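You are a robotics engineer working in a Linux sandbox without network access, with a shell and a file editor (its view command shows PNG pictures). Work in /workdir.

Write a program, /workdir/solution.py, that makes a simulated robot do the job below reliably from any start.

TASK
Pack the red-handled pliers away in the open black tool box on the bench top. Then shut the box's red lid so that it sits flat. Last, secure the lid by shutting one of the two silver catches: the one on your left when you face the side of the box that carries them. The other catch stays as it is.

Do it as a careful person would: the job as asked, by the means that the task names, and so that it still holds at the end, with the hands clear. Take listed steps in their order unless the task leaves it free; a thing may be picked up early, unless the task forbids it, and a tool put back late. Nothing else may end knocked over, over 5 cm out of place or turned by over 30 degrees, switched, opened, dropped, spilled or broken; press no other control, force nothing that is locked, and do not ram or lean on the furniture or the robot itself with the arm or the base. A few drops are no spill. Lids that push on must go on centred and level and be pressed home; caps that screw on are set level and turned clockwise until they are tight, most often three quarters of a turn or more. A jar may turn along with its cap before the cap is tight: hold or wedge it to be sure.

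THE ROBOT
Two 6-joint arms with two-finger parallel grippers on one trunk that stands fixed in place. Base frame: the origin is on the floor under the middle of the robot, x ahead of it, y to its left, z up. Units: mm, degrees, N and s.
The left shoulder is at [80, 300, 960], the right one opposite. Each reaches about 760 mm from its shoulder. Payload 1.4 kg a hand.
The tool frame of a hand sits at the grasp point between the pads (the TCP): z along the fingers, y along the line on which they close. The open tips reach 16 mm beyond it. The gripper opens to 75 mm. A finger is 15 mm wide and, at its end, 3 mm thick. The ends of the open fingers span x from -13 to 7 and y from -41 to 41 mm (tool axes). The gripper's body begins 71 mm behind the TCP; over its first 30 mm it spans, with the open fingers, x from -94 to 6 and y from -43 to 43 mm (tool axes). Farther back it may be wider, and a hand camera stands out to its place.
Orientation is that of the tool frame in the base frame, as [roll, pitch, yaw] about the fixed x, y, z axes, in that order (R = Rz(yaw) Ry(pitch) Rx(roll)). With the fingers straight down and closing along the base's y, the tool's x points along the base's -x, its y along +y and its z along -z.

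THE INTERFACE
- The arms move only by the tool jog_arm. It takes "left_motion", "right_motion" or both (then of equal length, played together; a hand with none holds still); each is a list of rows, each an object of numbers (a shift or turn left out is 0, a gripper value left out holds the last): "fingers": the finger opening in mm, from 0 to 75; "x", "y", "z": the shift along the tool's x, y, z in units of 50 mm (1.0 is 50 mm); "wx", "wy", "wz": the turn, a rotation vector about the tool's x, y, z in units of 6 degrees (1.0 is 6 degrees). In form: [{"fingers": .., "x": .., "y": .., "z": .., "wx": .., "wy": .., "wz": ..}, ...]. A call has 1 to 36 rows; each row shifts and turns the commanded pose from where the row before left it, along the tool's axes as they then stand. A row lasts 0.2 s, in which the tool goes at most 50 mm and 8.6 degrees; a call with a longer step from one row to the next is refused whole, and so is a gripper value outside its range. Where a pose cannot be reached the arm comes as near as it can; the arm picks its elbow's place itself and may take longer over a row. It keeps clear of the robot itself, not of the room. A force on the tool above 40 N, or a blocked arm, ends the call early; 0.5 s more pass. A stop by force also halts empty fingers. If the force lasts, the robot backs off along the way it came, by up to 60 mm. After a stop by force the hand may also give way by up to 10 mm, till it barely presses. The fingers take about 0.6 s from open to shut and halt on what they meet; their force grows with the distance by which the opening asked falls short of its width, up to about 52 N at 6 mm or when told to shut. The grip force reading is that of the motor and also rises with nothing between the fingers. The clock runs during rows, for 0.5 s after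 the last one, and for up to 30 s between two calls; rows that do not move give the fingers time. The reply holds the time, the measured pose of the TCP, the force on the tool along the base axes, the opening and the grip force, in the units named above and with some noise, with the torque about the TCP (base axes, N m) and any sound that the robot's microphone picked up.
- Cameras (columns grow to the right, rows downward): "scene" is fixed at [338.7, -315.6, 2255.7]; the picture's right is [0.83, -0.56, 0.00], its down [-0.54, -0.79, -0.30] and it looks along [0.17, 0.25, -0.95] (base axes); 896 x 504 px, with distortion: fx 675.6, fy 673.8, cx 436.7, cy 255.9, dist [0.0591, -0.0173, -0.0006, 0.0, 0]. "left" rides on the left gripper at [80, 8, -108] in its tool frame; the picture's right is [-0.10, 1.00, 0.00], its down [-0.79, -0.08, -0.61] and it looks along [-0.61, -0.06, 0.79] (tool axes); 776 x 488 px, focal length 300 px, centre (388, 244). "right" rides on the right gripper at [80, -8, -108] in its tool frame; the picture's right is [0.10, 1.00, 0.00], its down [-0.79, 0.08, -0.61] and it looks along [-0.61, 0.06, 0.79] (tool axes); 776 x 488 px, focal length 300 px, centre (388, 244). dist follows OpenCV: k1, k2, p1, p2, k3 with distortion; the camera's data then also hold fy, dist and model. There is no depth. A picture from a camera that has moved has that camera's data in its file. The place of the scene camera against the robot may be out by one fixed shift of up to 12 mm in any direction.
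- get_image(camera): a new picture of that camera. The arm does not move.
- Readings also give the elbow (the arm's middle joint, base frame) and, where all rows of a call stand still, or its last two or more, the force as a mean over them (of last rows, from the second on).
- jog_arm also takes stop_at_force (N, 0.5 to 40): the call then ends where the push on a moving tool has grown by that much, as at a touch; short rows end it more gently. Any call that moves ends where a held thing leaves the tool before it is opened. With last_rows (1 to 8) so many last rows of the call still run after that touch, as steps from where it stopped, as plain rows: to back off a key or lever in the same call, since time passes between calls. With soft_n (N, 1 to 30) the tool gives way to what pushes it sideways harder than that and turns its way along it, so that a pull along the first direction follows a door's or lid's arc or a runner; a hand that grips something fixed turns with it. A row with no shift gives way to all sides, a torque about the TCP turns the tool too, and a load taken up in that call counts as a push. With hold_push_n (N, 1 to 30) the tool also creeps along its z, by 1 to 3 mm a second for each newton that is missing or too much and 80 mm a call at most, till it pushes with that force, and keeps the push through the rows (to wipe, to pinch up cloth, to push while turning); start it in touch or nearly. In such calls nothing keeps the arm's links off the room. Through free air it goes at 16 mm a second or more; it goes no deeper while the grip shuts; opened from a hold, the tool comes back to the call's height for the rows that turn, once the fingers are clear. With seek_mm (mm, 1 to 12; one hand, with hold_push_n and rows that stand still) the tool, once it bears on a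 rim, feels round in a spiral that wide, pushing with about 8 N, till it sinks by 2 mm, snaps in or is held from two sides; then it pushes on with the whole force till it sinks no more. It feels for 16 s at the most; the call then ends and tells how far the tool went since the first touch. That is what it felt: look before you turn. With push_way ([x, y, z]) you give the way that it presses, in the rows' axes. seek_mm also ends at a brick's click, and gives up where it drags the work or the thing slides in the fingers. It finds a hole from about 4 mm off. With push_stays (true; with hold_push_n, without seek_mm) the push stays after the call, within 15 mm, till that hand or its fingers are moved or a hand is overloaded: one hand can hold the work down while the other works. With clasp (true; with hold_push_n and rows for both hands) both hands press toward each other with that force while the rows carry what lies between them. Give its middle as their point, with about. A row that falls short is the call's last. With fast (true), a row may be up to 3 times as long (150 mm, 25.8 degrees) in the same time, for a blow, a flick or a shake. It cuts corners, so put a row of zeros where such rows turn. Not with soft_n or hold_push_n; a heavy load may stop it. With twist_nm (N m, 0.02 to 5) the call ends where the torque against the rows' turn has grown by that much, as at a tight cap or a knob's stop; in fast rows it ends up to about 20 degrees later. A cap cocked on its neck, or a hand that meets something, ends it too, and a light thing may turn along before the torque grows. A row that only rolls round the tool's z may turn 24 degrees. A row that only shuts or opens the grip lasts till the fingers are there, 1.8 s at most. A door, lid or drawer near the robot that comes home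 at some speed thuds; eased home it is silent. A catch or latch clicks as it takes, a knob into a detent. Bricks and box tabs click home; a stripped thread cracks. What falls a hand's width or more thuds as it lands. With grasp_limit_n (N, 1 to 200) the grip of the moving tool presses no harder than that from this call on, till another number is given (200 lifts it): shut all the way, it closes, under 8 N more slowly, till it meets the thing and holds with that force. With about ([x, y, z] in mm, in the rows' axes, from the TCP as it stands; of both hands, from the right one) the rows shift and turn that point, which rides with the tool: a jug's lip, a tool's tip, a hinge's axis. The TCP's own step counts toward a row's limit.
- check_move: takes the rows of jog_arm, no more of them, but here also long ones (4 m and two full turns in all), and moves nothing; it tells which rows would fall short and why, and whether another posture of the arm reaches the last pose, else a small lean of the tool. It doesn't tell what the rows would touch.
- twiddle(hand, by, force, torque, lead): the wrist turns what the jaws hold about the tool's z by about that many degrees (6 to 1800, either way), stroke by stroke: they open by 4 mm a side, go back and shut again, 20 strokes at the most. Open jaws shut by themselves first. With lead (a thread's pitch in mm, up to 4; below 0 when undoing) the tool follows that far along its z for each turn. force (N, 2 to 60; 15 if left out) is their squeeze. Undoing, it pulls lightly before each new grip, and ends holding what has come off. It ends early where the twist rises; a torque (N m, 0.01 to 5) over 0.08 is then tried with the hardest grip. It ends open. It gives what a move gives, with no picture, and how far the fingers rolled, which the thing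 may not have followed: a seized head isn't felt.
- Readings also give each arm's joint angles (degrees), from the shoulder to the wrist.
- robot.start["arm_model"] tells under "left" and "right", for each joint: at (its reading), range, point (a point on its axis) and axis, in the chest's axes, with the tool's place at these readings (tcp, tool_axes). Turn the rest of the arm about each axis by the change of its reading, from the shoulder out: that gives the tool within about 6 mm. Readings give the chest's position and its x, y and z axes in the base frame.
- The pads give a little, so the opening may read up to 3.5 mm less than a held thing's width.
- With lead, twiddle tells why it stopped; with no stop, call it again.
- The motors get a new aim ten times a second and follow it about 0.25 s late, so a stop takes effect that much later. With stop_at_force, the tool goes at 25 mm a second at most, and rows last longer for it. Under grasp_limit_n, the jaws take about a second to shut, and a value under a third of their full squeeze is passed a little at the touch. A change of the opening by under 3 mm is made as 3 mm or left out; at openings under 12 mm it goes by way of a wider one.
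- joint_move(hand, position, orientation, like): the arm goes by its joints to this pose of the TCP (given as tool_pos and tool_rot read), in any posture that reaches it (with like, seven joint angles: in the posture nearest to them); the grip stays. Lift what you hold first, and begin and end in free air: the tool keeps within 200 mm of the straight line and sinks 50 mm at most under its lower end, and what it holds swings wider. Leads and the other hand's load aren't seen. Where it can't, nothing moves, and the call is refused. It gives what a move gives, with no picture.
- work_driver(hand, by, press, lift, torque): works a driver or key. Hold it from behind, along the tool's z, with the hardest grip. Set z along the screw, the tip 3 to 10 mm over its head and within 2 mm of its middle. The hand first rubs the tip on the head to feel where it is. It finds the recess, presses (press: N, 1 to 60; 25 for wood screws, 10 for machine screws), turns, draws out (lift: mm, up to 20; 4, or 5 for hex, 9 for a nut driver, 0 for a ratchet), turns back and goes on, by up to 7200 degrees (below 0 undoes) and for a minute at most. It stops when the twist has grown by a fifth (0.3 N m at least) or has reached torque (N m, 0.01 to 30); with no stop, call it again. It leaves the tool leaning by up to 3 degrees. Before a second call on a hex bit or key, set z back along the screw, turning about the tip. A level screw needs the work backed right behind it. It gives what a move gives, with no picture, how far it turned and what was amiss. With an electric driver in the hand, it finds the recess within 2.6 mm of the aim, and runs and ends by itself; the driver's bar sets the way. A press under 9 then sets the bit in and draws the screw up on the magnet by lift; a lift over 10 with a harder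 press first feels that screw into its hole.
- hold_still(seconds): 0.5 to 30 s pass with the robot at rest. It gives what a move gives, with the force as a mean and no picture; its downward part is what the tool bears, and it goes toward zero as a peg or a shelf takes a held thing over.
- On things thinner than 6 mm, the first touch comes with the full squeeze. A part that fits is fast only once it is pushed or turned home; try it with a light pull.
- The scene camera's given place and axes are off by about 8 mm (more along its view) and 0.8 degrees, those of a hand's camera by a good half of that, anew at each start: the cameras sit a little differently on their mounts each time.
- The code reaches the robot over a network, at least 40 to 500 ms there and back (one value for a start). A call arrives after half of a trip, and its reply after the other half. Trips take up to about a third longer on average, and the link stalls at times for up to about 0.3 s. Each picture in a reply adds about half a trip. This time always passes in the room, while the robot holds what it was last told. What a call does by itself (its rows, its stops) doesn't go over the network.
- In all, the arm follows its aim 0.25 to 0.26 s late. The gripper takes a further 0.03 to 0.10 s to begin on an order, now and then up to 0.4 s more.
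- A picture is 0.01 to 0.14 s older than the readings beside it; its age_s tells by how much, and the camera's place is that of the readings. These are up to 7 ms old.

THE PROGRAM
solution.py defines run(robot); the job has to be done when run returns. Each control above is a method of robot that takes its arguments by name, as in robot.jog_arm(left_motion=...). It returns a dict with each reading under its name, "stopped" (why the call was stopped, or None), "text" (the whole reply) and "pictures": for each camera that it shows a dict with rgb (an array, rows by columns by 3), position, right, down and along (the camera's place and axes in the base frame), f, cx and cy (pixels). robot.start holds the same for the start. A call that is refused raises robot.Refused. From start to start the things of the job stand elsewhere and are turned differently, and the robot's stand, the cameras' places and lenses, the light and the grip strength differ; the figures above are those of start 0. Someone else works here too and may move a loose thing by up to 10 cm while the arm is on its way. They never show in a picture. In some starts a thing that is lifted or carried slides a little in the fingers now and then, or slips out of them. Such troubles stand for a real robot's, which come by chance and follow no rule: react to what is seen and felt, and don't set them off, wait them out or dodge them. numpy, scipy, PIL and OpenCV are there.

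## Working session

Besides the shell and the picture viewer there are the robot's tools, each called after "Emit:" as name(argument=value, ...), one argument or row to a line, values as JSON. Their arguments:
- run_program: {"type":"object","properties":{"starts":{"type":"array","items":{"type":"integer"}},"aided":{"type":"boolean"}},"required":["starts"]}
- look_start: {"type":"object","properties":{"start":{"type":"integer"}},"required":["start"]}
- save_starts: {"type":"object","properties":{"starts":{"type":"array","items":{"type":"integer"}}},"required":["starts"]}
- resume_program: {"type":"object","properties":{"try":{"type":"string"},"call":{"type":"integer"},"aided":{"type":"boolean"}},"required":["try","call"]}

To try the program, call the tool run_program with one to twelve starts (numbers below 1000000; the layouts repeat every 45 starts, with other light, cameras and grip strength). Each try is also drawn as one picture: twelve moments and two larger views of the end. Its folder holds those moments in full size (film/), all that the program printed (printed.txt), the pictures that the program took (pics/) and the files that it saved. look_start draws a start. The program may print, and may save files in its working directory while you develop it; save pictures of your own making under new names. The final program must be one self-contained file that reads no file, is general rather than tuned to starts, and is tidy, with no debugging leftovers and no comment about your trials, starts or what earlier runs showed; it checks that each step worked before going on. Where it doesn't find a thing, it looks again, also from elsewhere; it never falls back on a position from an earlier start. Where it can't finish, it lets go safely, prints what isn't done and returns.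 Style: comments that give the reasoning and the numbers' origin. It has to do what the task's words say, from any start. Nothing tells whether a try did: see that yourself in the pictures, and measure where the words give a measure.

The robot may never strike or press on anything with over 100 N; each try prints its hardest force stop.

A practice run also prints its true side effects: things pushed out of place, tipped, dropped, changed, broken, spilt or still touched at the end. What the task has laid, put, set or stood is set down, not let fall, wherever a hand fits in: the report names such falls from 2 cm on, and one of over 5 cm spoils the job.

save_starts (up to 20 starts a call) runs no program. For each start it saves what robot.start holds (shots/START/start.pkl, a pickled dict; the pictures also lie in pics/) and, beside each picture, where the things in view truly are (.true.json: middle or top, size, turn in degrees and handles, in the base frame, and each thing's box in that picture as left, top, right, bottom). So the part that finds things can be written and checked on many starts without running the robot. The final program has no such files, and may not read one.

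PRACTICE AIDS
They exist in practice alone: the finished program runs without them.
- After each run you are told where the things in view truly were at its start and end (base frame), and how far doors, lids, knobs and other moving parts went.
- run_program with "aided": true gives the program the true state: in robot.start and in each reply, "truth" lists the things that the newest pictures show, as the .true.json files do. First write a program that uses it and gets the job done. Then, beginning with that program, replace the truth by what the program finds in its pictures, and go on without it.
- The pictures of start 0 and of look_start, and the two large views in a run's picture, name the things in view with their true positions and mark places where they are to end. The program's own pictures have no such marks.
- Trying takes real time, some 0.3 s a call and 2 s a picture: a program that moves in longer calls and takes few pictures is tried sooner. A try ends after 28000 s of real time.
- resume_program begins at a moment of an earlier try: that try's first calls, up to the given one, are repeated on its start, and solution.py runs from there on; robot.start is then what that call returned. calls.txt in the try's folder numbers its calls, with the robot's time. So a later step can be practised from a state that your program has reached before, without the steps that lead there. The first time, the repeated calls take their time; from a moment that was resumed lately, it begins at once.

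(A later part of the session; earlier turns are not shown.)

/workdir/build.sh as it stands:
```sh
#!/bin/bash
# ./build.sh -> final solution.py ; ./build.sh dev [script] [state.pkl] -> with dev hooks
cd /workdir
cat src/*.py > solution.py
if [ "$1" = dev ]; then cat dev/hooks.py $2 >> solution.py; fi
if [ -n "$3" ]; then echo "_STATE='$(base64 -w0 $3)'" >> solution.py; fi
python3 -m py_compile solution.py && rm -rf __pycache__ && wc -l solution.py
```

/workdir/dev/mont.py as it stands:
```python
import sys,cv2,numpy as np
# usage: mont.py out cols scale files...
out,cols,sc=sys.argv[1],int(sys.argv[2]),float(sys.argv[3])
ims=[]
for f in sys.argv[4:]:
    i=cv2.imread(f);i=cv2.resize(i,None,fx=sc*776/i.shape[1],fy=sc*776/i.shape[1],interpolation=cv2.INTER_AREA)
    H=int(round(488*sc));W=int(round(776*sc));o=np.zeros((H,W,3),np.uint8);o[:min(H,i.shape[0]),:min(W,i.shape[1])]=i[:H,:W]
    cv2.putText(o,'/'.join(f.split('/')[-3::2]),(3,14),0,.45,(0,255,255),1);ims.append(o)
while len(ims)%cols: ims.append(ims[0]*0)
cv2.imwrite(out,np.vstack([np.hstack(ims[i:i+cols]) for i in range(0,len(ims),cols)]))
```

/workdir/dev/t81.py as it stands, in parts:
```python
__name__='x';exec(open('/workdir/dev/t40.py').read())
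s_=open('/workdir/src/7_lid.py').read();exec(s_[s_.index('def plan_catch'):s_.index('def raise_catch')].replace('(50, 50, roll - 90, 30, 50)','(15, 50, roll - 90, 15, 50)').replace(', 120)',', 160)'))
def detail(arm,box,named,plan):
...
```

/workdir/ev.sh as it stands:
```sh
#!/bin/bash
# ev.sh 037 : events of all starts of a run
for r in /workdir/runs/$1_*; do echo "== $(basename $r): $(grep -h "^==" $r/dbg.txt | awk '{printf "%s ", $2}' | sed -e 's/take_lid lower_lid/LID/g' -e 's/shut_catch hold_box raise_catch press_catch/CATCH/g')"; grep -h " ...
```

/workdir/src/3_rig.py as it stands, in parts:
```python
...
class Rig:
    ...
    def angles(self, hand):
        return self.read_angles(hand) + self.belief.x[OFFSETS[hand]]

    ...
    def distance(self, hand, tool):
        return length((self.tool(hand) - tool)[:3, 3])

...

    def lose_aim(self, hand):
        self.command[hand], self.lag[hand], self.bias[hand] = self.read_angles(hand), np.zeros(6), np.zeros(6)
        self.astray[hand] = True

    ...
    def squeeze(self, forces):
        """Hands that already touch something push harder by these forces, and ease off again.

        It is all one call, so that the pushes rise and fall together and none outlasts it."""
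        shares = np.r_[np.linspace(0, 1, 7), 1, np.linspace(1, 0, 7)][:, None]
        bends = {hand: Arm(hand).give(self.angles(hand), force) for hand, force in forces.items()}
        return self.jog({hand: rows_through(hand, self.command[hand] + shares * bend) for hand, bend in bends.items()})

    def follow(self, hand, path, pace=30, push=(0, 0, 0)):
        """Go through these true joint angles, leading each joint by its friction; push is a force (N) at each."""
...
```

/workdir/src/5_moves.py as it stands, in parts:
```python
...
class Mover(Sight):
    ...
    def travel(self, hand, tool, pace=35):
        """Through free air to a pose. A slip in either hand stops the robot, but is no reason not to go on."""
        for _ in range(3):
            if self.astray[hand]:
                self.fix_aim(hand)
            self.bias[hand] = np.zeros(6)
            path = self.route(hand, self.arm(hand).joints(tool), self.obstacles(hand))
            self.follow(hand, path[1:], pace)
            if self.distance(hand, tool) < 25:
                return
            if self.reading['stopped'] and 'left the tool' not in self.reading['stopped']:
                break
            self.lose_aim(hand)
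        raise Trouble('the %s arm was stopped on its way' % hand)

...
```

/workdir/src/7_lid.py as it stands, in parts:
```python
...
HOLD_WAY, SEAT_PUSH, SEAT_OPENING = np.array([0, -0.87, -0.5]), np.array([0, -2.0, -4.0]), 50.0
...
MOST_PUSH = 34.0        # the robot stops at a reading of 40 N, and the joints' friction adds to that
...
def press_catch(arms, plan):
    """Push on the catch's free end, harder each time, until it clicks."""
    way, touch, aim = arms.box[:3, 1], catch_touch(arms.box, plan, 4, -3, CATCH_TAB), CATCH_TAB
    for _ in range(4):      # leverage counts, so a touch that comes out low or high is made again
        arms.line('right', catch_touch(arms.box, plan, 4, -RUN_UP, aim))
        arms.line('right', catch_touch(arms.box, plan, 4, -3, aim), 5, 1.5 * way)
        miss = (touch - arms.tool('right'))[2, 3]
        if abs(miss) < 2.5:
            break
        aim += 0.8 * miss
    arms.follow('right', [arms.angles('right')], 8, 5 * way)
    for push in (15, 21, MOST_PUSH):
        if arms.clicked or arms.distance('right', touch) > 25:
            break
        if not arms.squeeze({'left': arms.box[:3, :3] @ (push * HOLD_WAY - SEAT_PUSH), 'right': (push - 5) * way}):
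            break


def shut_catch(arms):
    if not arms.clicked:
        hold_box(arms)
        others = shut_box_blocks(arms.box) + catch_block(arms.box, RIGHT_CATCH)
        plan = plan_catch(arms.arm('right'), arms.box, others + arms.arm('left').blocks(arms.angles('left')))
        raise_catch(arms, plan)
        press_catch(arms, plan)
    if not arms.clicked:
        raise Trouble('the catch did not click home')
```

```bash
cd /workdir; cat > solution.py <<'EOF'
def run(robot):
    s = robot.start
    print(s['stopped'], s['right_tool_pos'], s['right_wrist_force'], s['right_joint angles'])
    print([x for x in s['text'].split('\n') if x.startswith(('stops', 'heard', 'the '))])
EOF
python3 - <<'EOF'
import re
p='/workdir/src/7_lid.py';s=open(p).read()
old=s[s.index("    for push in (15, 21, MOST_PUSH):"):s.index("def shut_catch")]
new='''    for push in (15, 21, MOST_PUSH, MOST_PUSH):
        if arms.clicked or arms.distance('right', touch) > 25:
            break
        if not arms.squeeze({'left': arms.box[:3, :3] @ (push * HOLD_WAY - SEAT_PUSH), 'right': (push - 5) * way}):
            if arms.clicked or not arms.stopped_by_slip():
                break
            # The robot took the lid for a held thing as a left fingertip lifted off it. Both hands have gone slack.
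            arms.follow('left', [arms.angles('left')], 8, arms.box[:3, :3] @ SEAT_PUSH)
            arms.follow('right', [arms.angles('right')], 8, 5 * way)


'''
open(p,'w').write(s.replace(old,new))
p='/workdir/src/3_rig.py';s=open(p).read()
old='''    def lose_aim(self, hand):'''
new='''    def stopped_by_slip(self):
        return 'left the tool' in (self.reading['stopped'] or '')

    def lose_aim(self, hand):'''
assert s.count(old)==1
open(p,'w').write(s.replace(old,new))
p='/workdir/src/5_moves.py';s=open(p).read()
old="""if self.reading['stopped'] and 'left the tool' not in self.reading['stopped']:"""
new="""if self.reading['stopped'] and not self.stopped_by_slip():"""
assert s.count(old)==1
open(p,'w').write(s.replace(old,new))
EOF
diff -r old/src_071 src
```

```text
diff -r old/src_071/3_rig.py src/3_rig.py
154a155,157
>     def stopped_by_slip(self):
>         return 'left the tool' in (self.reading['stopped'] or '')
> 
diff -r old/src_071/5_moves.py src/5_moves.py
78c78
<             if self.reading['stopped'] and 'left the tool' not in self.reading['stopped']:
---
>             if self.reading['stopped'] and not self.stopped_by_slip():
diff -r old/src_071/7_lid.py src/7_lid.py
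199c199
<     for push in (15, 21, MOST_PUSH):
---
>     for push in (15, 21, MOST_PUSH, MOST_PUSH):
203c203,207
<             break
---
>             if arms.clicked or not arms.stopped_by_slip():
>                 break
>             # The robot took the lid for a held thing as a left fingertip lifted off it. Both hands have gone slack.
>             arms.follow('left', [arms.angles('left')], 8, arms.box[:3, :3] @ SEAT_PUSH)
>             arms.follow('right', [arms.angles('right')], 8, 5 * way)
```

Emit:
resume_program(
  try="073_start1021",
  call=105,
)

```text
start 1021: the program ran to its end; ended at 270 s after 0 calls; force stops 1, the hardest at 40 N; side effects: tool box lid is still touched; tool box left catch is still touched; picture: runs/079_start1021/film.png
truly, at the start (base frame, mm): pliers middle [588.0, -278.0, 868.0], turned 142.0 degrees; tool box top [702.0, 121.0, 863.0], turned 33.0 degrees; tool box lid middle [607.0, 269.0, 1078.0], turned to 105.0 degrees (shut 0.0, open 105.0); tool box left catch middle [685.0, -60.0, 939.0], turned to 90.0 degrees (shut 0.0, open 90.0); oily hose clamp middle [680.0, -426.0, 866.0], turned 0.0 degrees; rubber mallet middle [650.0, 500.0, 889.0], turned -80.0 degrees; oily hose clamp middle [680.0, -556.0, 866.0], turned 0.0 degrees; tool box middle [702.0, 121.0, 921.0], turned 33.0 degrees
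truly, at the end (base frame, mm): tool box lid middle [703.0, 116.0, 1026.0], turned to -0.0 degrees (shut 0.0, open 105.0); tool box left catch middle [673.0, -44.0, 985.0], turned to 3.5 degrees (shut 0.0, open 90.0); tool box middle [701.0, 119.0, 921.0], turned 33.0 degrees; tool box right catch middle [872.0, 60.0, 939.0], turned to 90.0 degrees (shut 0.0, open 90.0); rubber mallet middle [650.0, 500.0, 889.0], turned -80.0 degrees; oily hose clamp middle [680.0, -426.0, 866.0], turned 0.0 degrees; solenoid valve middle [1029.0, 122.0, 891.0], turned -91.0 degrees
truly, parts that move: tool box lid turns from 0 (shut) to 105 (open) degrees: 105 at the start, -0 to 105 on the way, -0 at the end; tool box left catch turns from 0 (shut) to 90 (open) degrees: 90 at the start, 3.2 to 90 on the way, 3.5 at the end; tool box right catch turns from 0 (shut) to 90 (open) degrees: 90 at the start, 90 to 90 on the way, 90 at the end
stopped in row 5 (left hand): the held thing left the tool; the commanded pose is now the measured one [689.2, -61.2, 992.2] [3.0, -1.2, -0.2] [7.1, 69.1, 0.0, 43.1, -12.8, 37.4, 87.6]
['stops so far: 1, the hardest at 40 N']
```

```bash
cd /workdir; p(){ awk -v a=$2 -v b=$3 '$1>=a&&$1<=b{printf "%s:%.1f%s ", $1, $2-t, ($4=="get_image"?"IMG":($4=="joint_move"?"JM":""))} {t=$2}' runs/073_start$1/calls.txt; echo; }; p 1021 24 86; python3 dev/mont.py pics/s1021.png 4 0.55 runs/073_start1021/pics/0{46,70,75,80,85,87}*.png runs/073_start1021/film/0[5-6]*.png; ls runs/073_start1021/film
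```

```text
24:0.0IMG 25:3.9 26:5.5 27:0.1IMG 28:3.2 29:2.4 30:1.5 31:1.4 32:2.8 33:8.5 34:0.1IMG 35:1.6IMG 36:1.7 37:1.4 38:1.3 39:2.2 40:2.0 41:1.9 42:2.0 43:1.9 44:2.6 45:2.4 46:1.1 47:1.9 48:0.8 49:1.8 50:4.7 51:0.9JM 52:6.1 53:0.1IMG 54:6.8 55:0.9JM 56:5.0 57:0.0IMG 58:0.3IMG 59:3.2 60:2.5 61:0.1IMG 62:2.1 63:2.1 64:5.6 65:0.1IMG 66:8.5 67:0.0IMG 68:0.3IMG 69:2.9 70:5.7 71:0.1IMG 72:2.0 73:2.0 74:2.5 75:6.3 76:2.0 77:3.1 78:1.6 79:1.3 80:2.6 81:5.6 82:3.2 83:0.0IMG 84:0.3IMG 85:3.4 86:7.4 
00_0s.png
01_16s.png
02_63s.png
03_84s.png
04_110s.png
05_136s.png
06_165s.png
07_195s.png
08_243s.png
09_287s.png
10_361s.png
11_426s.png
```

View /workdir/pics/s1021.png

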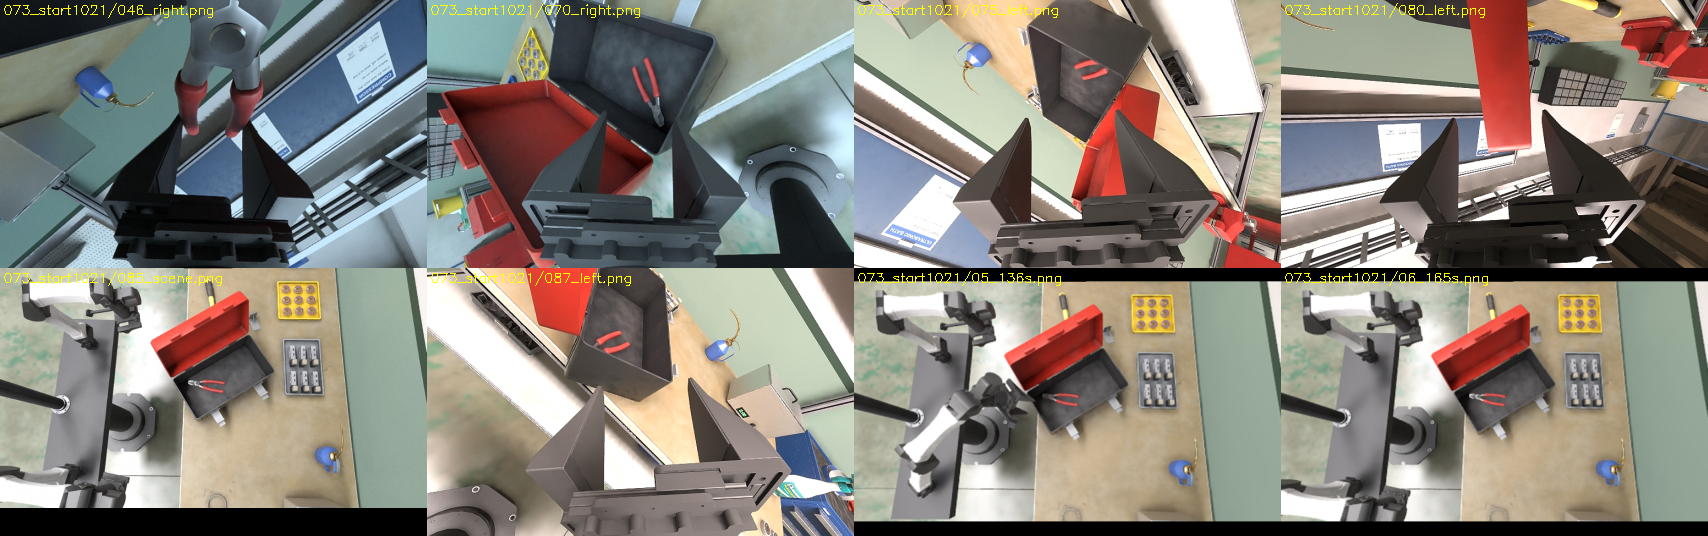

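Emit:
resume_program(
  try="073_start1021",
  call=48,
)

```text
start 1021: the program ran to its end; ended at 123 s after 0 calls; force stops 1, the hardest at 40 N; side effects: tool box is still touched; picture: runs/080_start1021/film.png
truly, at the start (base frame, mm): pliers middle [588.0, -278.0, 868.0], turned 142.0 degrees; tool box top [702.0, 121.0, 863.0], turned 33.0 degrees; tool box lid middle [607.0, 269.0, 1078.0], turned to 105.0 degrees (shut 0.0, open 105.0); tool box left catch middle [685.0, -60.0, 939.0], turned to 90.0 degrees (shut 0.0, open 90.0); oily hose clamp middle [680.0, -426.0, 866.0], turned 0.0 degrees; rubber mallet middle [650.0, 500.0, 889.0], turned -80.0 degrees; oily hose clamp middle [680.0, -556.0, 866.0], turned 0.0 degrees; tool box middle [702.0, 121.0, 921.0], turned 33.0 degrees
truly, at the end (base frame, mm): pliers middle [627.0, 111.0, 872.0], turned 173.0 degrees; tool box top [701.0, 120.0, 863.0], turned 33.0 degrees; tool box lid middle [606.0, 267.0, 1078.0], turned to 105.0 degrees (shut 0.0, open 105.0); tool box left catch middle [684.0, -61.0, 939.0], turned to 90.0 degrees (shut 0.0, open 90.0); tool box middle [701.0, 120.0, 921.0], turned 33.0 degrees; tool box right catch middle [872.0, 60.0, 939.0], turned to 90.0 degrees (shut 0.0, open 90.0); rubber mallet middle [650.0, 500.0, 889.0], turned -80.0 degrees; solenoid valve middle [1029.0, 122.0, 891.0], turned -91.0 degrees; steel angle bracket middle [860.0, 425.0, 885.0], turned -70.0 degrees; solenoid valve middle [1032.0, 248.0, 891.0], turned -89.0 degrees; solenoid valve middle [1080.0, 123.0, 891.0], turned -90.0 degrees; parts tray middle [1080.0, 200.0, 870.0], turned -90.0 degrees; solenoid valve middle [1079.0, 248.0, 891.0],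 turned -92.0 degrees
truly, parts that move: tool box lid turns from 0 (shut) to 105 (open) degrees: 105 at the start, 105 to 105 on the way, 105 at the end; tool box left catch turns from 0 (shut) to 90 (open) degrees: 90 at the start, 90 to 90 on the way, 90 at the end; tool box right catch turns from 0 (shut) to 90 (open) degrees: 90 at the start, 90 to 90 on the way, 90 at the end
stopped in row 1 (right hand): the force on the tool passed its limit at 40 N (the readings are from after the stop); the commanded pose is now the measured one [669.9, 87.5, 901.0] [-6.0, -4.3, 0.3] [32.1, 74.5, 0.0, 25.4, 19.4, 99.0, 44.9]
['the right wrist leant on something, up to 5 N', 'stops so far: 1, the hardest at 40 N']
```

```bash
cd /workdir; ./build.sh dev && python3 dev/sim.py 7 2>&1 | tail -3; awk 'length>120{print FILENAME": "FNR}' src/*.py
```

```text
2024 solution.py
7 dry ok 29.2
log hash 67fcc4b59b85a9a2f5505215836752da
```

Emit:
run_program(
  starts=[1007,1009,1010,436,76,66,37,301,64,65,1052,1054],
  aided=true,
)

```text
start 1007: the program ran to its end; ended at 493 s after 184 calls; force stops 0; side effects: none; picture: runs/081_start1007/film.png
truly, at the start (base frame, mm): pliers middle [745.0, -241.0, 868.0], turned 46.0 degrees; tool box top [694.0, 160.0, 863.0], turned -17.0 degrees; tool box lid middle [746.0, 328.0, 1078.0], turned to 105.0 degrees (shut 0.0, open 105.0); tool box left catch middle [545.0, 57.0, 939.0], turned to 90.0 degrees (shut 0.0, open 90.0); oily hose clamp middle [680.0, -376.0, 866.0], turned 0.0 degrees; rubber mallet middle [650.0, 550.0, 889.0], turned -80.0 degrees; tool box middle [694.0, 160.0, 921.0], turned -17.0 degrees; oily hose clamp middle [680.0, -506.0, 866.0], turned 0.0 degrees; greasy bearing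 middle [600.0, -650.0, 866.0], turned 0.0 degrees
truly, at the end (base frame, mm): tool box lid middle [693.0, 156.0, 1026.0], turned to -0.0 degrees (shut 0.0, open 105.0); tool box left catch middle [552.0, 78.0, 986.0], turned to 0.0 degrees (shut 0.0, open 90.0); rubber mallet middle [650.0, 550.0, 889.0], turned -80.0 degrees; oily hose clamp middle [680.0, -376.0, 866.0], turned 0.0 degrees
truly, parts that move: tool box lid turns from 0 (shut) to 105 (open) degrees: 105 at the start, -0 to 105 on the way, -0 at the end; tool box left catch turns from 0 (shut) to 90 (open) degrees: 90 at the start, -0 to 90 on the way, 0 at the end; tool box right catch turns from 0 (shut) to 90 (open) degrees: 90 at the start, 90 to 90 on the way, 90 at the end; ultrasonic bath timer knob turns from 0 (shut) to 270 (open) degrees: 0 at the start, 0 to 0 on the way, 0 at the end; ultrasonic bath power button slides from 0 (shut) to 2 (open) mm: -0 at the start, -0 to -0 on the way, -0 at the end; spray bottle trigger turns from 0 (shut) to 20 (open) degrees: -0 at the start, -0 to -0 on the way, -0 at the end

start 1009: the program ran to its end; ended at 342 s after 132 calls; force stops 0; side effects: none; picture: runs/081_start1009/film.png
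truly, at the start (base frame, mm): pliers middle [759.0, -187.0, 868.0], turned 122.0 degrees; tool box top [682.0, 131.0, 863.0], turned 22.0 degrees; tool box lid middle [617.0, 294.0, 1078.0], turned to 105.0 degrees (shut 0.0, open 105.0); tool box left catch middle [630.0, -43.0, 939.0], turned to 90.0 degrees (shut 0.0, open 90.0); oily hose clamp middle [630.0, -376.0, 866.0], turned 0.0 degrees; oily hose clamp middle [630.0, -506.0, 866.0], turned 0.0 degrees; rubber mallet middle [600.0, 550.0, 889.0], turned -80.0 degrees; greasy bearing middle [550.0, -650.0, 866.0], turned 0.0 degrees; tool box middle [682.0, 131.0, 921.0], turned 22.0 degrees; greasy bearing middle [550.0, -710.0, 866.0], turned 0.0 degrees
truly, at the end (base frame, mm): tool box lid middle [683.0, 128.0, 1026.0], turned to -0.0 degrees (shut 0.0, open 105.0); tool box left catch middle [622.0, -22.0, 986.0], turned to 0.0 degrees (shut 0.0, open 90.0); rubber mallet middle [600.0, 550.0, 889.0], turned -80.0 degrees; oily hose clamp middle [630.0, -376.0, 866.0], turned 0.0 degrees; oily hose clamp middle [630.0, -506.0, 866.0], turned 0.0 degrees; greasy bearing middle [550.0, -650.0, 866.0], turned 0.0 degrees
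truly, parts that move: tool box lid turns from 0 (shut) to 105 (open) degrees: 105 at the start, -0 to 105 on the way, -0 at the end; tool box left catch turns from 0 (shut) to 90 (open) degrees: 90 at the start, -0 to 90 on the way, 0 at the end; tool box right catch turns from 0 (shut) to 90 (open) degrees: 90 at the start, 90 to 90 on the way, 90 at the end; ultrasonic bath timer knob turns from 0 (shut) to 270 (open) degrees: 0 at the start, 0 to 0 on the way, 0 at the end; ultrasonic bath power button slides from 0 (shut) to 2 (open) mm: -0 at the start, -0 to -0 on the way, -0 at the end; spray bottle trigger turns from 0 (shut) to 20 (open) degrees: -0 at the start, -0 to -0 on the way, -0 at the end

start 1010: the program ran to its end; ended at 277 s after 112 calls; force stops 0; side effects: none; picture: runs/081_start1010/film.png
truly, at the start (base frame, mm): pliers middle [660.0, -310.0, 868.0], turned 19.0 degrees; tool box top [691.0, -36.0, 863.0], turned 18.0 degrees; tool box lid middle [637.0, 131.0, 1078.0], turned to 105.0 degrees (shut 0.0, open 105.0); tool box left catch middle [628.0, -206.0, 939.0], turned to 90.0 degrees (shut 0.0, open 90.0); rubber mallet middle [650.0, 350.0, 889.0], turned -80.0 degrees; tool box middle [691.0, -36.0, 921.0], turned 18.0 degrees; oily hose clamp middle [680.0, -576.0, 866.0], turned 0.0 degrees; vice screw bar middle [465.0, 700.0, 906.0], turned to -0.0 degrees (shut 0.0, open 200.0); vice jaw middle [540.0, 700.0, 930.0], slid to -0.0 (shut 0.0, open 80.0)
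truly, at the end (base frame, mm): tool box lid middle [692.0, -39.0, 1026.0], turned to -0.0 degrees (shut 0.0, open 105.0); tool box left catch middle [620.0, -184.0, 986.0], turned to 0.0 degrees (shut 0.0, open 90.0); rubber mallet middle [650.0, 350.0, 889.0], turned -80.0 degrees; vice screw bar middle [465.0, 700.0, 906.0], turned to -0.0 degrees (shut 0.0, open 200.0)
truly, parts that move: tool box lid turns from 0 (shut) to 105 (open) degrees: 105 at the start, -0 to 105 on the way, -0 at the end; tool box left catch turns from 0 (shut) to 90 (open) degrees: 90 at the start, -0 to 90 on the way, 0 at the end; vice screw bar turns from 0 (shut) to 200 (open) degrees: -0 at the start, -0 to -0 on the way, -0 at the end; vice jaw slides from 0 (shut) to 80 (open) mm: -0 at the start, -0 to -0 on the way, -0 at the end; tool box right catch turns from 0 (shut) to 90 (open) degrees: 90 at the start, 90 to 90 on the way, 90 at the end

start 436: the program ran to its end; ended at 289 s after 115 calls; force stops 0; side effects: none; picture: runs/081_start436/film.png
truly, at the start (base frame, mm): pliers middle [588.0, -278.0, 868.0], turned 142.0 degrees; tool box top [702.0, 121.0, 863.0], turned 33.0 degrees; tool box lid middle [607.0, 269.0, 1078.0], turned to 105.0 degrees (shut 0.0, open 105.0); tool box left catch middle [685.0, -60.0, 939.0], turned to 90.0 degrees (shut 0.0, open 90.0); oily hose clamp middle [680.0, -426.0, 866.0], turned 0.0 degrees; rubber mallet middle [650.0, 500.0, 889.0], turned -80.0 degrees; oily hose clamp middle [680.0, -556.0, 866.0], turned 0.0 degrees; tool box middle [702.0, 121.0, 921.0], turned 33.0 degrees
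truly, at the end (base frame, mm): tool box lid middle [698.0, 113.0, 1026.0], turned to -0.0 degrees (shut 0.0, open 105.0); tool box left catch middle [666.0, -46.0, 986.0], turned to 0.0 degrees (shut 0.0, open 90.0); rubber mallet middle [650.0, 500.0, 889.0], turned -80.0 degrees
truly, parts that move: tool box lid turns from 0 (shut) to 105 (open) degrees: 105 at the start, -0 to 105 on the way, -0 at the end; tool box left catch turns from 0 (shut) to 90 (open) degrees: 90 at the start, -0 to 90 on the way, 0 at the end; ultrasonic bath timer knob turns from 0 (shut) to 270 (open) degrees: 0 at the start, 0 to 0 on the way, 0 at the end; tool box right catch turns from 0 (shut) to 90 (open) degrees: 90 at the start, 90 to 90 on the way, 90 at the end

start 76: the program ran to its end; ended at 363 s after 150 calls; force stops 0; side effects: none; picture: runs/081_start76/film.png
truly, at the start (base frame, mm): pliers middle [588.0, -278.0, 868.0], turned 142.0 degrees; tool box top [702.0, 121.0, 863.0], turned 33.0 degrees; tool box lid middle [607.0, 269.0, 1078.0], turned to 105.0 degrees (shut 0.0, open 105.0); tool box left catch middle [685.0, -60.0, 939.0], turned to 90.0 degrees (shut 0.0, open 90.0); oily hose clamp middle [680.0, -426.0, 866.0], turned 0.0 degrees; rubber mallet middle [650.0, 500.0, 889.0], turned -80.0 degrees; oily hose clamp middle [680.0, -556.0, 866.0], turned 0.0 degrees; tool box middle [702.0, 121.0, 921.0], turned 33.0 degrees
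truly, at the end (base frame, mm): tool box lid middle [701.0, 113.0, 1026.0], turned to -0.0 degrees (shut 0.0, open 105.0); tool box left catch middle [671.0, -46.0, 986.0], turned to 0.0 degrees (shut 0.0, open 90.0); rubber mallet middle [650.0, 500.0, 889.0], turned -80.0 degrees
truly, parts that move: tool box lid turns from 0 (shut) to 105 (open) degrees: 105 at the start, -0 to 105 on the way, -0 at the end; tool box left catch turns from 0 (shut) to 90 (open) degrees: 90 at the start, 0 to 90 on the way, 0 at the end; ultrasonic bath timer knob turns from 0 (shut) to 270 (open) degrees: 0 at the start, 0 to 0 on the way, 0 at the end; tool box right catch turns from 0 (shut) to 90 (open) degrees: 90 at the start, 90 to 90 on the way, 90 at the end
trouble: the catch did not click home

start 66: the program ran to its end; ended at 347 s after 119 calls; force stops 0; side effects: none; picture: runs/081_start66/film.png
truly, at the start (base frame, mm): pliers middle [693.0, -345.0, 868.0], turned -146.0 degrees; tool box top [680.0, 99.0, 863.0], turned 21.0 degrees; tool box lid middle [617.0, 263.0, 1078.0], turned to 105.0 degrees (shut 0.0, open 105.0); tool box left catch middle [626.0, -74.0, 939.0], turned to 90.0 degrees (shut 0.0, open 90.0); oily hose clamp middle [680.0, -476.0, 866.0], turned 0.0 degrees; rubber mallet middle [650.0, 450.0, 889.0], turned -80.0 degrees; oily hose clamp middle [680.0, -606.0, 866.0], turned 0.0 degrees; tool box middle [680.0, 99.0, 921.0], turned 21.0 degrees
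truly, at the end (base frame, mm): tool box lid middle [682.0, 95.0, 1026.0], turned to -0.0 degrees (shut 0.0, open 105.0); tool box left catch middle [618.0, -53.0, 986.0], turned to 0.0 degrees (shut 0.0, open 90.0); rubber mallet middle [650.0, 450.0, 889.0], turned -80.0 degrees
truly, parts that move: tool box lid turns from 0 (shut) to 105 (open) degrees: 105 at the start, -0 to 105 on the way, -0 at the end; tool box left catch turns from 0 (shut) to 90 (open) degrees: 90 at the start, -0 to 90 on the way, 0 at the end; tool box right catch turns from 0 (shut) to 90 (open) degrees: 90 at the start, 90 to 90 on the way, 90 at the end; ultrasonic bath timer knob turns from 0 (shut) to 270 (open) degrees: 0 at the start, 0 to 0 on the way, 0 at the end; ultrasonic bath power button slides from 0 (shut) to 2 (open) mm: -0 at the start, -0 to -0 on the way, -0 at the end

start 37: the program ran to its end; ended at 369 s after 163 calls; force stops 0; side effects: none; picture: runs/081_start37/film.png
truly, at the start (base frame, mm): pliers middle [586.0, -267.0, 868.0], turned 111.0 degrees; tool box top [756.0, 46.0, 863.0], turned 10.0 degrees; tool box lid middle [726.0, 219.0, 1078.0], turned to 105.0 degrees (shut 0.0, open 105.0); tool box left catch middle [670.0, -114.0, 939.0], turned to 90.0 degrees (shut 0.0, open 90.0); rubber mallet middle [650.0, 450.0, 889.0], turned -80.0 degrees; oily hose clamp middle [680.0, -476.0, 866.0], turned 0.0 degrees; oily hose clamp middle [680.0, -606.0, 866.0], turned 0.0 degrees; tool box middle [756.0, 46.0, 921.0], turned 10.0 degrees
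truly, at the end (base frame, mm): tool box lid middle [757.0, 42.0, 1026.0], turned to -0.0 degrees (shut 0.0, open 105.0); tool box left catch middle [666.0, -92.0, 986.0], turned to 0.0 degrees (shut 0.0, open 90.0); rubber mallet middle [650.0, 450.0, 889.0], turned -80.0 degrees; oily hose clamp middle [680.0, -476.0, 866.0], turned 0.0 degrees
truly, parts that move: tool box lid turns from 0 (shut) to 105 (open) degrees: 105 at the start, -0 to 105 on the way, -0 at the end; tool box left catch turns from 0 (shut) to 90 (open) degrees: 90 at the start, -0 to 90 on the way, 0 at the end; tool box right catch turns from 0 (shut) to 90 (open) degrees: 90 at the start, 90 to 90 on the way, 90 at the end

start 301: the program ran to its end; ended at 293 s after 108 calls; force stops 0; side effects: none; picture: runs/081_start301/film.png
truly, at the start (base frame, mm): pliers middle [588.0, -278.0, 868.0], turned 142.0 degrees; tool box top [702.0, 121.0, 863.0], turned 33.0 degrees; tool box lid middle [607.0, 269.0, 1078.0], turned to 105.0 degrees (shut 0.0, open 105.0); tool box left catch middle [685.0, -60.0, 939.0], turned to 90.0 degrees (shut 0.0, open 90.0); oily hose clamp middle [680.0, -426.0, 866.0], turned 0.0 degrees; rubber mallet middle [650.0, 500.0, 889.0], turned -80.0 degrees; oily hose clamp middle [680.0, -556.0, 866.0], turned 0.0 degrees; tool box middle [702.0, 121.0, 921.0], turned 33.0 degrees
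truly, at the end (base frame, mm): tool box lid middle [699.0, 115.0, 1026.0], turned to -0.0 degrees (shut 0.0, open 105.0); tool box left catch middle [668.0, -44.0, 986.0], turned to 0.0 degrees (shut 0.0, open 90.0); rubber mallet middle [650.0, 500.0, 889.0], turned -80.0 degrees; oily hose clamp middle [680.0, -426.0, 866.0], turned 0.0 degrees
truly, parts that move: tool box lid turns from 0 (shut) to 105 (open) degrees: 105 at the start, -0 to 105 on the way, -0 at the end; tool box left catch turns from 0 (shut) to 90 (open) degrees: 90 at the start, -0 to 90 on the way, 0 at the end; ultrasonic bath timer knob turns from 0 (shut) to 270 (open) degrees: 0 at the start, 0 to 0 on the way, 0 at the end; tool box right catch turns from 0 (shut) to 90 (open) degrees: 90 at the start, 90 to 90 on the way, 90 at the end

start 64: the program ran to its end; ended at 334 s after 130 calls; force stops 0; side effects: none; picture: runs/081_start64/film.png
truly, at the start (base frame, mm): pliers middle [759.0, -187.0, 868.0], turned 122.0 degrees; tool box top [682.0, 131.0, 863.0], turned 22.0 degrees; tool box lid middle [617.0, 294.0, 1078.0], turned to 105.0 degrees (shut 0.0, open 105.0); tool box left catch middle [630.0, -43.0, 939.0], turned to 90.0 degrees (shut 0.0, open 90.0); oily hose clamp middle [630.0, -376.0, 866.0], turned 0.0 degrees; oily hose clamp middle [630.0, -506.0, 866.0], turned 0.0 degrees; rubber mallet middle [600.0, 550.0, 889.0], turned -80.0 degrees; tool box middle [682.0, 131.0, 921.0], turned 22.0 degrees
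truly, at the end (base frame, mm): tool box lid middle [684.0, 126.0, 1026.0], turned to -0.0 degrees (shut 0.0, open 105.0); tool box left catch middle [623.0, -23.0, 986.0], turned to 0.0 degrees (shut 0.0, open 90.0); rubber mallet middle [600.0, 550.0, 889.0], turned -80.0 degrees; oily hose clamp middle [630.0, -376.0, 866.0], turned 0.0 degrees; oily hose clamp middle [630.0, -506.0, 866.0], turned 0.0 degrees; greasy bearing middle [550.0, -650.0, 866.0], turned 0.0 degrees
truly, parts that move: tool box lid turns from 0 (shut) to 105 (open) degrees: 105 at the start, -0 to 105 on the way, -0 at the end; tool box left catch turns from 0 (shut) to 90 (open) degrees: 90 at the start, -0 to 90 on the way, 0 at the end; tool box right catch turns from 0 (shut) to 90 (open) degrees: 90 at the start, 90 to 90 on the way, 90 at the end; ultrasonic bath timer knob turns from 0 (shut) to 270 (open) degrees: 0 at the start, 0 to 0 on the way, 0 at the end; ultrasonic bath power button slides from 0 (shut) to 2 (open) mm: -0 at the start, -0 to -0 on the way, -0 at the end

start 65: the program ran to its end; ended at 263 s after 112 calls; force stops 0; side effects: none; picture: runs/081_start65/film.png
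truly, at the start (base frame, mm): pliers middle [660.0, -310.0, 868.0], turned 19.0 degrees; tool box top [691.0, -36.0, 863.0], turned 18.0 degrees; tool box lid middle [637.0, 131.0, 1078.0], turned to 105.0 degrees (shut 0.0, open 105.0); tool box left catch middle [628.0, -206.0, 939.0], turned to 90.0 degrees (shut 0.0, open 90.0); rubber mallet middle [650.0, 350.0, 889.0], turned -80.0 degrees; oily hose clamp middle [680.0, -576.0, 866.0], turned 0.0 degrees; tool box middle [691.0, -36.0, 921.0], turned 18.0 degrees
truly, at the end (base frame, mm): tool box lid middle [691.0, -39.0, 1026.0], turned to -0.0 degrees (shut 0.0, open 105.0); tool box left catch middle [619.0, -184.0, 986.0], turned to 0.0 degrees (shut 0.0, open 90.0); rubber mallet middle [650.0, 350.0, 889.0], turned -80.0 degrees
truly, parts that move: tool box lid turns from 0 (shut) to 105 (open) degrees: 105 at the start, -0 to 105 on the way, -0 at the end; tool box left catch turns from 0 (shut) to 90 (open) degrees: 90 at the start, -0 to 90 on the way, 0 at the end; vice screw bar turns from 0 (shut) to 200 (open) degrees: -0 at the start, -0 to -0 on the way, -0 at the end; tool box right catch turns from 0 (shut) to 90 (open) degrees: 90 at the start, 90 to 90 on the way, 90 at the end

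start 1052: the program ran to its end; ended at 332 s after 141 calls; force stops 0; side effects: none; picture: runs/081_start1052/film.png
truly, at the start (base frame, mm): pliers middle [745.0, -241.0, 868.0], turned 46.0 degrees; tool box top [694.0, 160.0, 863.0], turned -17.0 degrees; tool box lid middle [746.0, 328.0, 1078.0], turned to 105.0 degrees (shut 0.0, open 105.0); tool box left catch middle [545.0, 57.0, 939.0], turned to 90.0 degrees (shut 0.0, open 90.0); oily hose clamp middle [680.0, -376.0, 866.0], turned 0.0 degrees; rubber mallet middle [650.0, 550.0, 889.0], turned -80.0 degrees; tool box middle [694.0, 160.0, 921.0], turned -17.0 degrees; oily hose clamp middle [680.0, -506.0, 866.0], turned 0.0 degrees; greasy bearing middle [600.0, -650.0, 866.0], turned 0.0 degrees
truly, at the end (base frame, mm): tool box lid middle [693.0, 157.0, 1026.0], turned to -0.0 degrees (shut 0.0, open 105.0); tool box left catch middle [551.0, 79.0, 986.0], turned to 0.0 degrees (shut 0.0, open 90.0); rubber mallet middle [650.0, 550.0, 889.0], turned -80.0 degrees; oily hose clamp middle [680.0, -376.0, 866.0], turned 0.0 degrees
truly, parts that move: tool box lid turns from 0 (shut) to 105 (open) degrees: 105 at the start, -0 to 105 on the way, -0 at the end; tool box left catch turns from 0 (shut) to 90 (open) degrees: 90 at the start, -0 to 90 on the way, 0 at the end; tool box right catch turns from 0 (shut) to 90 (open) degrees: 90 at the start, 90 to 90 on the way, 90 at the end; spray bottle trigger turns from 0 (shut) to 20 (open) degrees: -0 at the start, -0 to -0 on the way, -0 at the end; ultrasonic bath timer knob turns from 0 (shut) to 270 (open) degrees: 0 at the start, 0 to 0 on the way, 0 at the end

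start 1054: the program ran to its end; ended at 353 s after 140 calls; force stops 0; side effects: none; picture: runs/081_start1054/film.png
truly, at the start (base frame, mm): pliers middle [759.0, -187.0, 868.0], turned 122.0 degrees; tool box top [682.0, 131.0, 863.0], turned 22.0 degrees; tool box lid middle [617.0, 294.0, 1078.0], turned to 105.0 degrees (shut 0.0, open 105.0); tool box left catch middle [630.0, -43.0, 939.0], turned to 90.0 degrees (shut 0.0, open 90.0); oily hose clamp middle [630.0, -376.0, 866.0], turned 0.0 degrees; oily hose clamp middle [630.0, -506.0, 866.0], turned 0.0 degrees; rubber mallet middle [600.0, 550.0, 889.0], turned -80.0 degrees; greasy bearing middle [550.0, -650.0, 866.0], turned 0.0 degrees; tool box middle [682.0, 131.0, 921.0], turned 22.0 degrees; greasy bearing middle [550.0, -710.0, 866.0], turned 0.0 degrees
truly, at the end (base frame, mm): tool box lid middle [683.0, 128.0, 1026.0], turned to -0.0 degrees (shut 0.0, open 105.0); tool box left catch middle [622.0, -22.0, 986.0], turned to 0.0 degrees (shut 0.0, open 90.0); oily hose clamp middle [630.0, -376.0, 866.0], turned 0.0 degrees; rubber mallet middle [600.0, 550.0, 889.0], turned -80.0 degrees; oily hose clamp middle [630.0, -506.0, 866.0], turned 0.0 degrees; greasy bearing middle [550.0, -650.0, 866.0], turned 0.0 degrees
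truly, parts that move: tool box lid turns from 0 (shut) to 105 (open) degrees: 105 at the start, -0 to 105 on the way, -0 at the end; tool box left catch turns from 0 (shut) to 90 (open) degrees: 90 at the start, -0 to 90 on the way, 0 at the end; tool box right catch turns from 0 (shut) to 90 (open) degrees: 90 at the start, 90 to 90 on the way, 90 at the end; ultrasonic bath timer knob turns from 0 (shut) to 270 (open) degrees: 0 at the start, 0 to 0 on the way, 0 at the end; ultrasonic bath power button slides from 0 (shut) to 2 (open) mm: -0 at the start, -0 to -0 on the way, -0 at the end; spray bottle trigger turns from 0 (shut) to 20 (open) degrees: -0 at the start, -0 to -0 on the way, -0 at the end
```

```bash
cd /workdir; ./ev.sh 081 130 12 | grep -v "leant\|pliers True"; for r in runs/081_*; do if grep -q "'left', 'right'\] STOP/TEXT.*left the tool.*\[\]" $r/dbg.txt; then echo "== $r"; awk '/== .*press_catch/{f=1} f{print}' $r/dbg.txt | grep -A8 "left the tool.*\[\]" | cut -c1-190 | head -12; fi; done
```

```text
== 081_start1007: nudge nudge nudge nudge nudge pick_up hand_over lay_down LID CATCH 
   #174 ['left', 'right']  stopped in row 8 (left hand): the arm was blocked ['heard: click']
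== 081_start1009: nudge pick_up hand_over lay_down LID CATCH 
   #122 ['left', 'right']  stopped in row 7 (right hand): the arm was blocked ['heard: click']
== 081_start1010: pick_up lay_down LID CATCH 
   #99 ['left', 'right']  stopped in row 1 (left hand): the held thing left the tool []
   #102 ['left', 'right']  stopped in row 8 (right hand): the arm was blocked ['heard: click']
== 081_start1052: nudge pick_up hand_over lay_down LID CATCH 
   #128 ['left', 'right']  stopped in row 2 (left hand): the held thing left the tool []
   #131 ['left', 'right']  stopped in row 8 (left hand): the arm was blocked ['heard: click']
== 081_start1054: nudge pick_up hand_over lay_down LID CATCH 
   #130 ['left', 'right']  stopped in row 7 (right hand): the arm was blocked ['heard: click']
== 081_start301: pick_up lay_down LID CATCH 
   #98 ['left', 'right']  stopped in row 7 (right hand): the arm was blocked ['heard: click']
== 081_start37: pick_up pick_up lay_down pick_up hand_over lay_down LID CATCH 
   #150 ['left', 'right']  stopped in row 14 (left hand): the held thing left the tool []
   #153 ['left', 'right']  stopped in row 7 (right hand): the arm was blocked ['heard: click']
== 081_start436: pick_up lay_down LID CATCH 
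   #105 ['left', 'right']  stopped in row 7 (right hand): the arm was blocked ['heard: click']
== 081_start64: nudge pick_up hand_over lay_down LID CATCH 
   #124 ['left']  stopped in row 5 (left hand): the held thing left the tool []
== 081_start65: pick_up lay_down LID CATCH 
   #102 ['left', 'right']  stopped in row 8 (right hand): the arm was blocked ['heard: click']
== 081_start66: pick_up hand_over lay_down LID CATCH 
== 081_start76: pick_up pick_up pick_up lay_down LID CATCH CATCH 
   #38 ['right']  stopped in row 11 (right hand): the held thing left the tool []
TROUBLE g the catch did not click home
== runs/081_start1010
   #99 ['left', 'right'] STOP/TEXT stopped in row 1 (left hand): the held thing left the tool; the commanded pose is now the measured one []
   #99 squeeze ('left', 30, array([-110.7,   87.7,  161.6])) ('right', 29, array([-106.3, -132.1,  147.6]))
   #100 t=255 l to [ 535.6   28.  1031.4] err [-0.8 -0.6 -2.2] dq [0.1 0.  0.2 0.  0.2 0. ] F [2.5, 1.2, 5.4] w 50.0 ('push', [1.0, -2.0, -4.0])
   #101 t=257 r to [ 610.1 -204.1 1012.3] err [-1.3  1.9  0.4] dq [ 0.2  0.7 -1.4  1.9 -0.4 -0.7] F [-0.1, -3.6, -1.6] w 0.0 ('push', [-2.0, 5.0, 0.0])
   #102 ['left', 'right'] STOP/TEXT stopped in row 8 (right hand): the arm was blocked; the commanded pose is now the measured one ['heard: click']
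   #102 squeeze ('left', 30, array([-112.4,   87.1,  160.2])) ('right', 29, array([-102., -127.,  143.]))
 #103 truth x lid=-0.0 catch=-0.0 ol box@[690, -35, 921]/18.0/0
 #104 truth x lid=-0.0 catch=-0.0 ol box@[690, -35, 921]/18.0/0
   #105 t=261 r to [ 612.7 -197.4 1008.1] err [-2.9 -1.6 -0.4] dq [-0.2  0.  -0.1  1.6 -0.4 -0.5] F [-5.9, 0.6, -1.7] w 0.0 
== runs/081_start1052
   #128 ['left', 'right'] STOP/TEXT stopped in row 2 (left hand): the held thing left the tool; the commanded pose is now the measured one []
   #128 squeeze ('left', 18, array([-112.1,   91.1,  165.7])) ('right', 16, array([-115.4, -130.7,  155.4]))
   #129 t=309 l to [ 600.9  293.2 1032.5] err [-1.6  0.1 -2.2] dq [ 0.  -0.2  0.4  0.4  0.3 -0.2] F [-2.1, -0.4, 2.6] w 49.9 ('push', [-1.0, -2.0, -4.0])
   #130 t=311 r to [ 532.3   56.5 1014.3] err [-0.6  1.4  0.3] dq [ 0.2  0.1 -0.1 -0.1  0.1  0.1] F [-3.8, -5.5, 0.0] w 0.0 ('push', [2.0, 5.0, 0.0])
   #131 ['left', 'right'] STOP/TEXT stopped in row 8 (left hand): the arm was blocked; the commanded pose is now the measured one ['heard: click']
   #131 squeeze ('left', 30, array([-107.6,   92.1,  164.5])) ('right', 29, array([-116.4, -126.3,  155.9]))
 #132 truth x lid=-0.0 catch=-0.0 ol box@[695, 160, 921]/-18.0/0
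 #133 truth x lid=-0.0 catch=-0.0 ol box@[695, 160, 921]/-18.0/0
   #134 t=314 r to [ 532.2   61.4 1014.8] err [ 0.2 -0.2 -0.1] dq [-0.  -0.   0.   0.1  0.1 -0.1] F [-1.0, -3.7, -0.8] w 0.0 
== runs/081_start37
   #150 ['left', 'right'] STOP/TEXT stopped in row 14 (left hand): the held thing left the tool; the commanded pose is now the measured one []
   #150 squeeze ('left', 18, array([-111.9,   87.4,  163.7])) ('right', 16, array([-110.9, -131.2,  150.1]))
   #151 t=347 l to [ 614.3  125.5 1033.2] err [-1.1 -0.9 -2.6] dq [ 0.1 -0.1  0.6 -0.   0.2 -0.1] F [2.6, 1.9, 5.2] w 49.9 ('push', [0.0, -2.0, -4.0])
   #152 t=349 r to [ 657.1 -115.3 1009.2] err [-1.7  2.4 -0.9] dq [ 0.2 -0.1  0.3 -0.  -0.3 -0. ] F [3.2, -5.1, -0.6] w 0.0 ('push', [-1.0, 5.0, 0.0])
   #153 ['left', 'right'] STOP/TEXT stopped in row 7 (right hand): the arm was blocked; the commanded pose is now the measured one ['heard: click']
   #153 squeeze ('left', 30, array([-110.2,   86. ,  162.5])) ('right', 29, array([-110.4, -125.9,  151. ]))
 #154 truth x lid=-0.0 catch=-0.0 ol box@[756, 46, 921]/10.0/0
 #155 truth x lid=-0.0 catch=-0.0 ol box@[756, 46, 921]/10.0/0
   #156 t=352 r to [ 656.5 -109.6 1010. ] err [-0.1 -0.9  0. ] dq [-0.1 -0.2  0.2  0.2 -0.1 -0.1] F [-6.0, -1.4, -1.1] w 0.0 
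```

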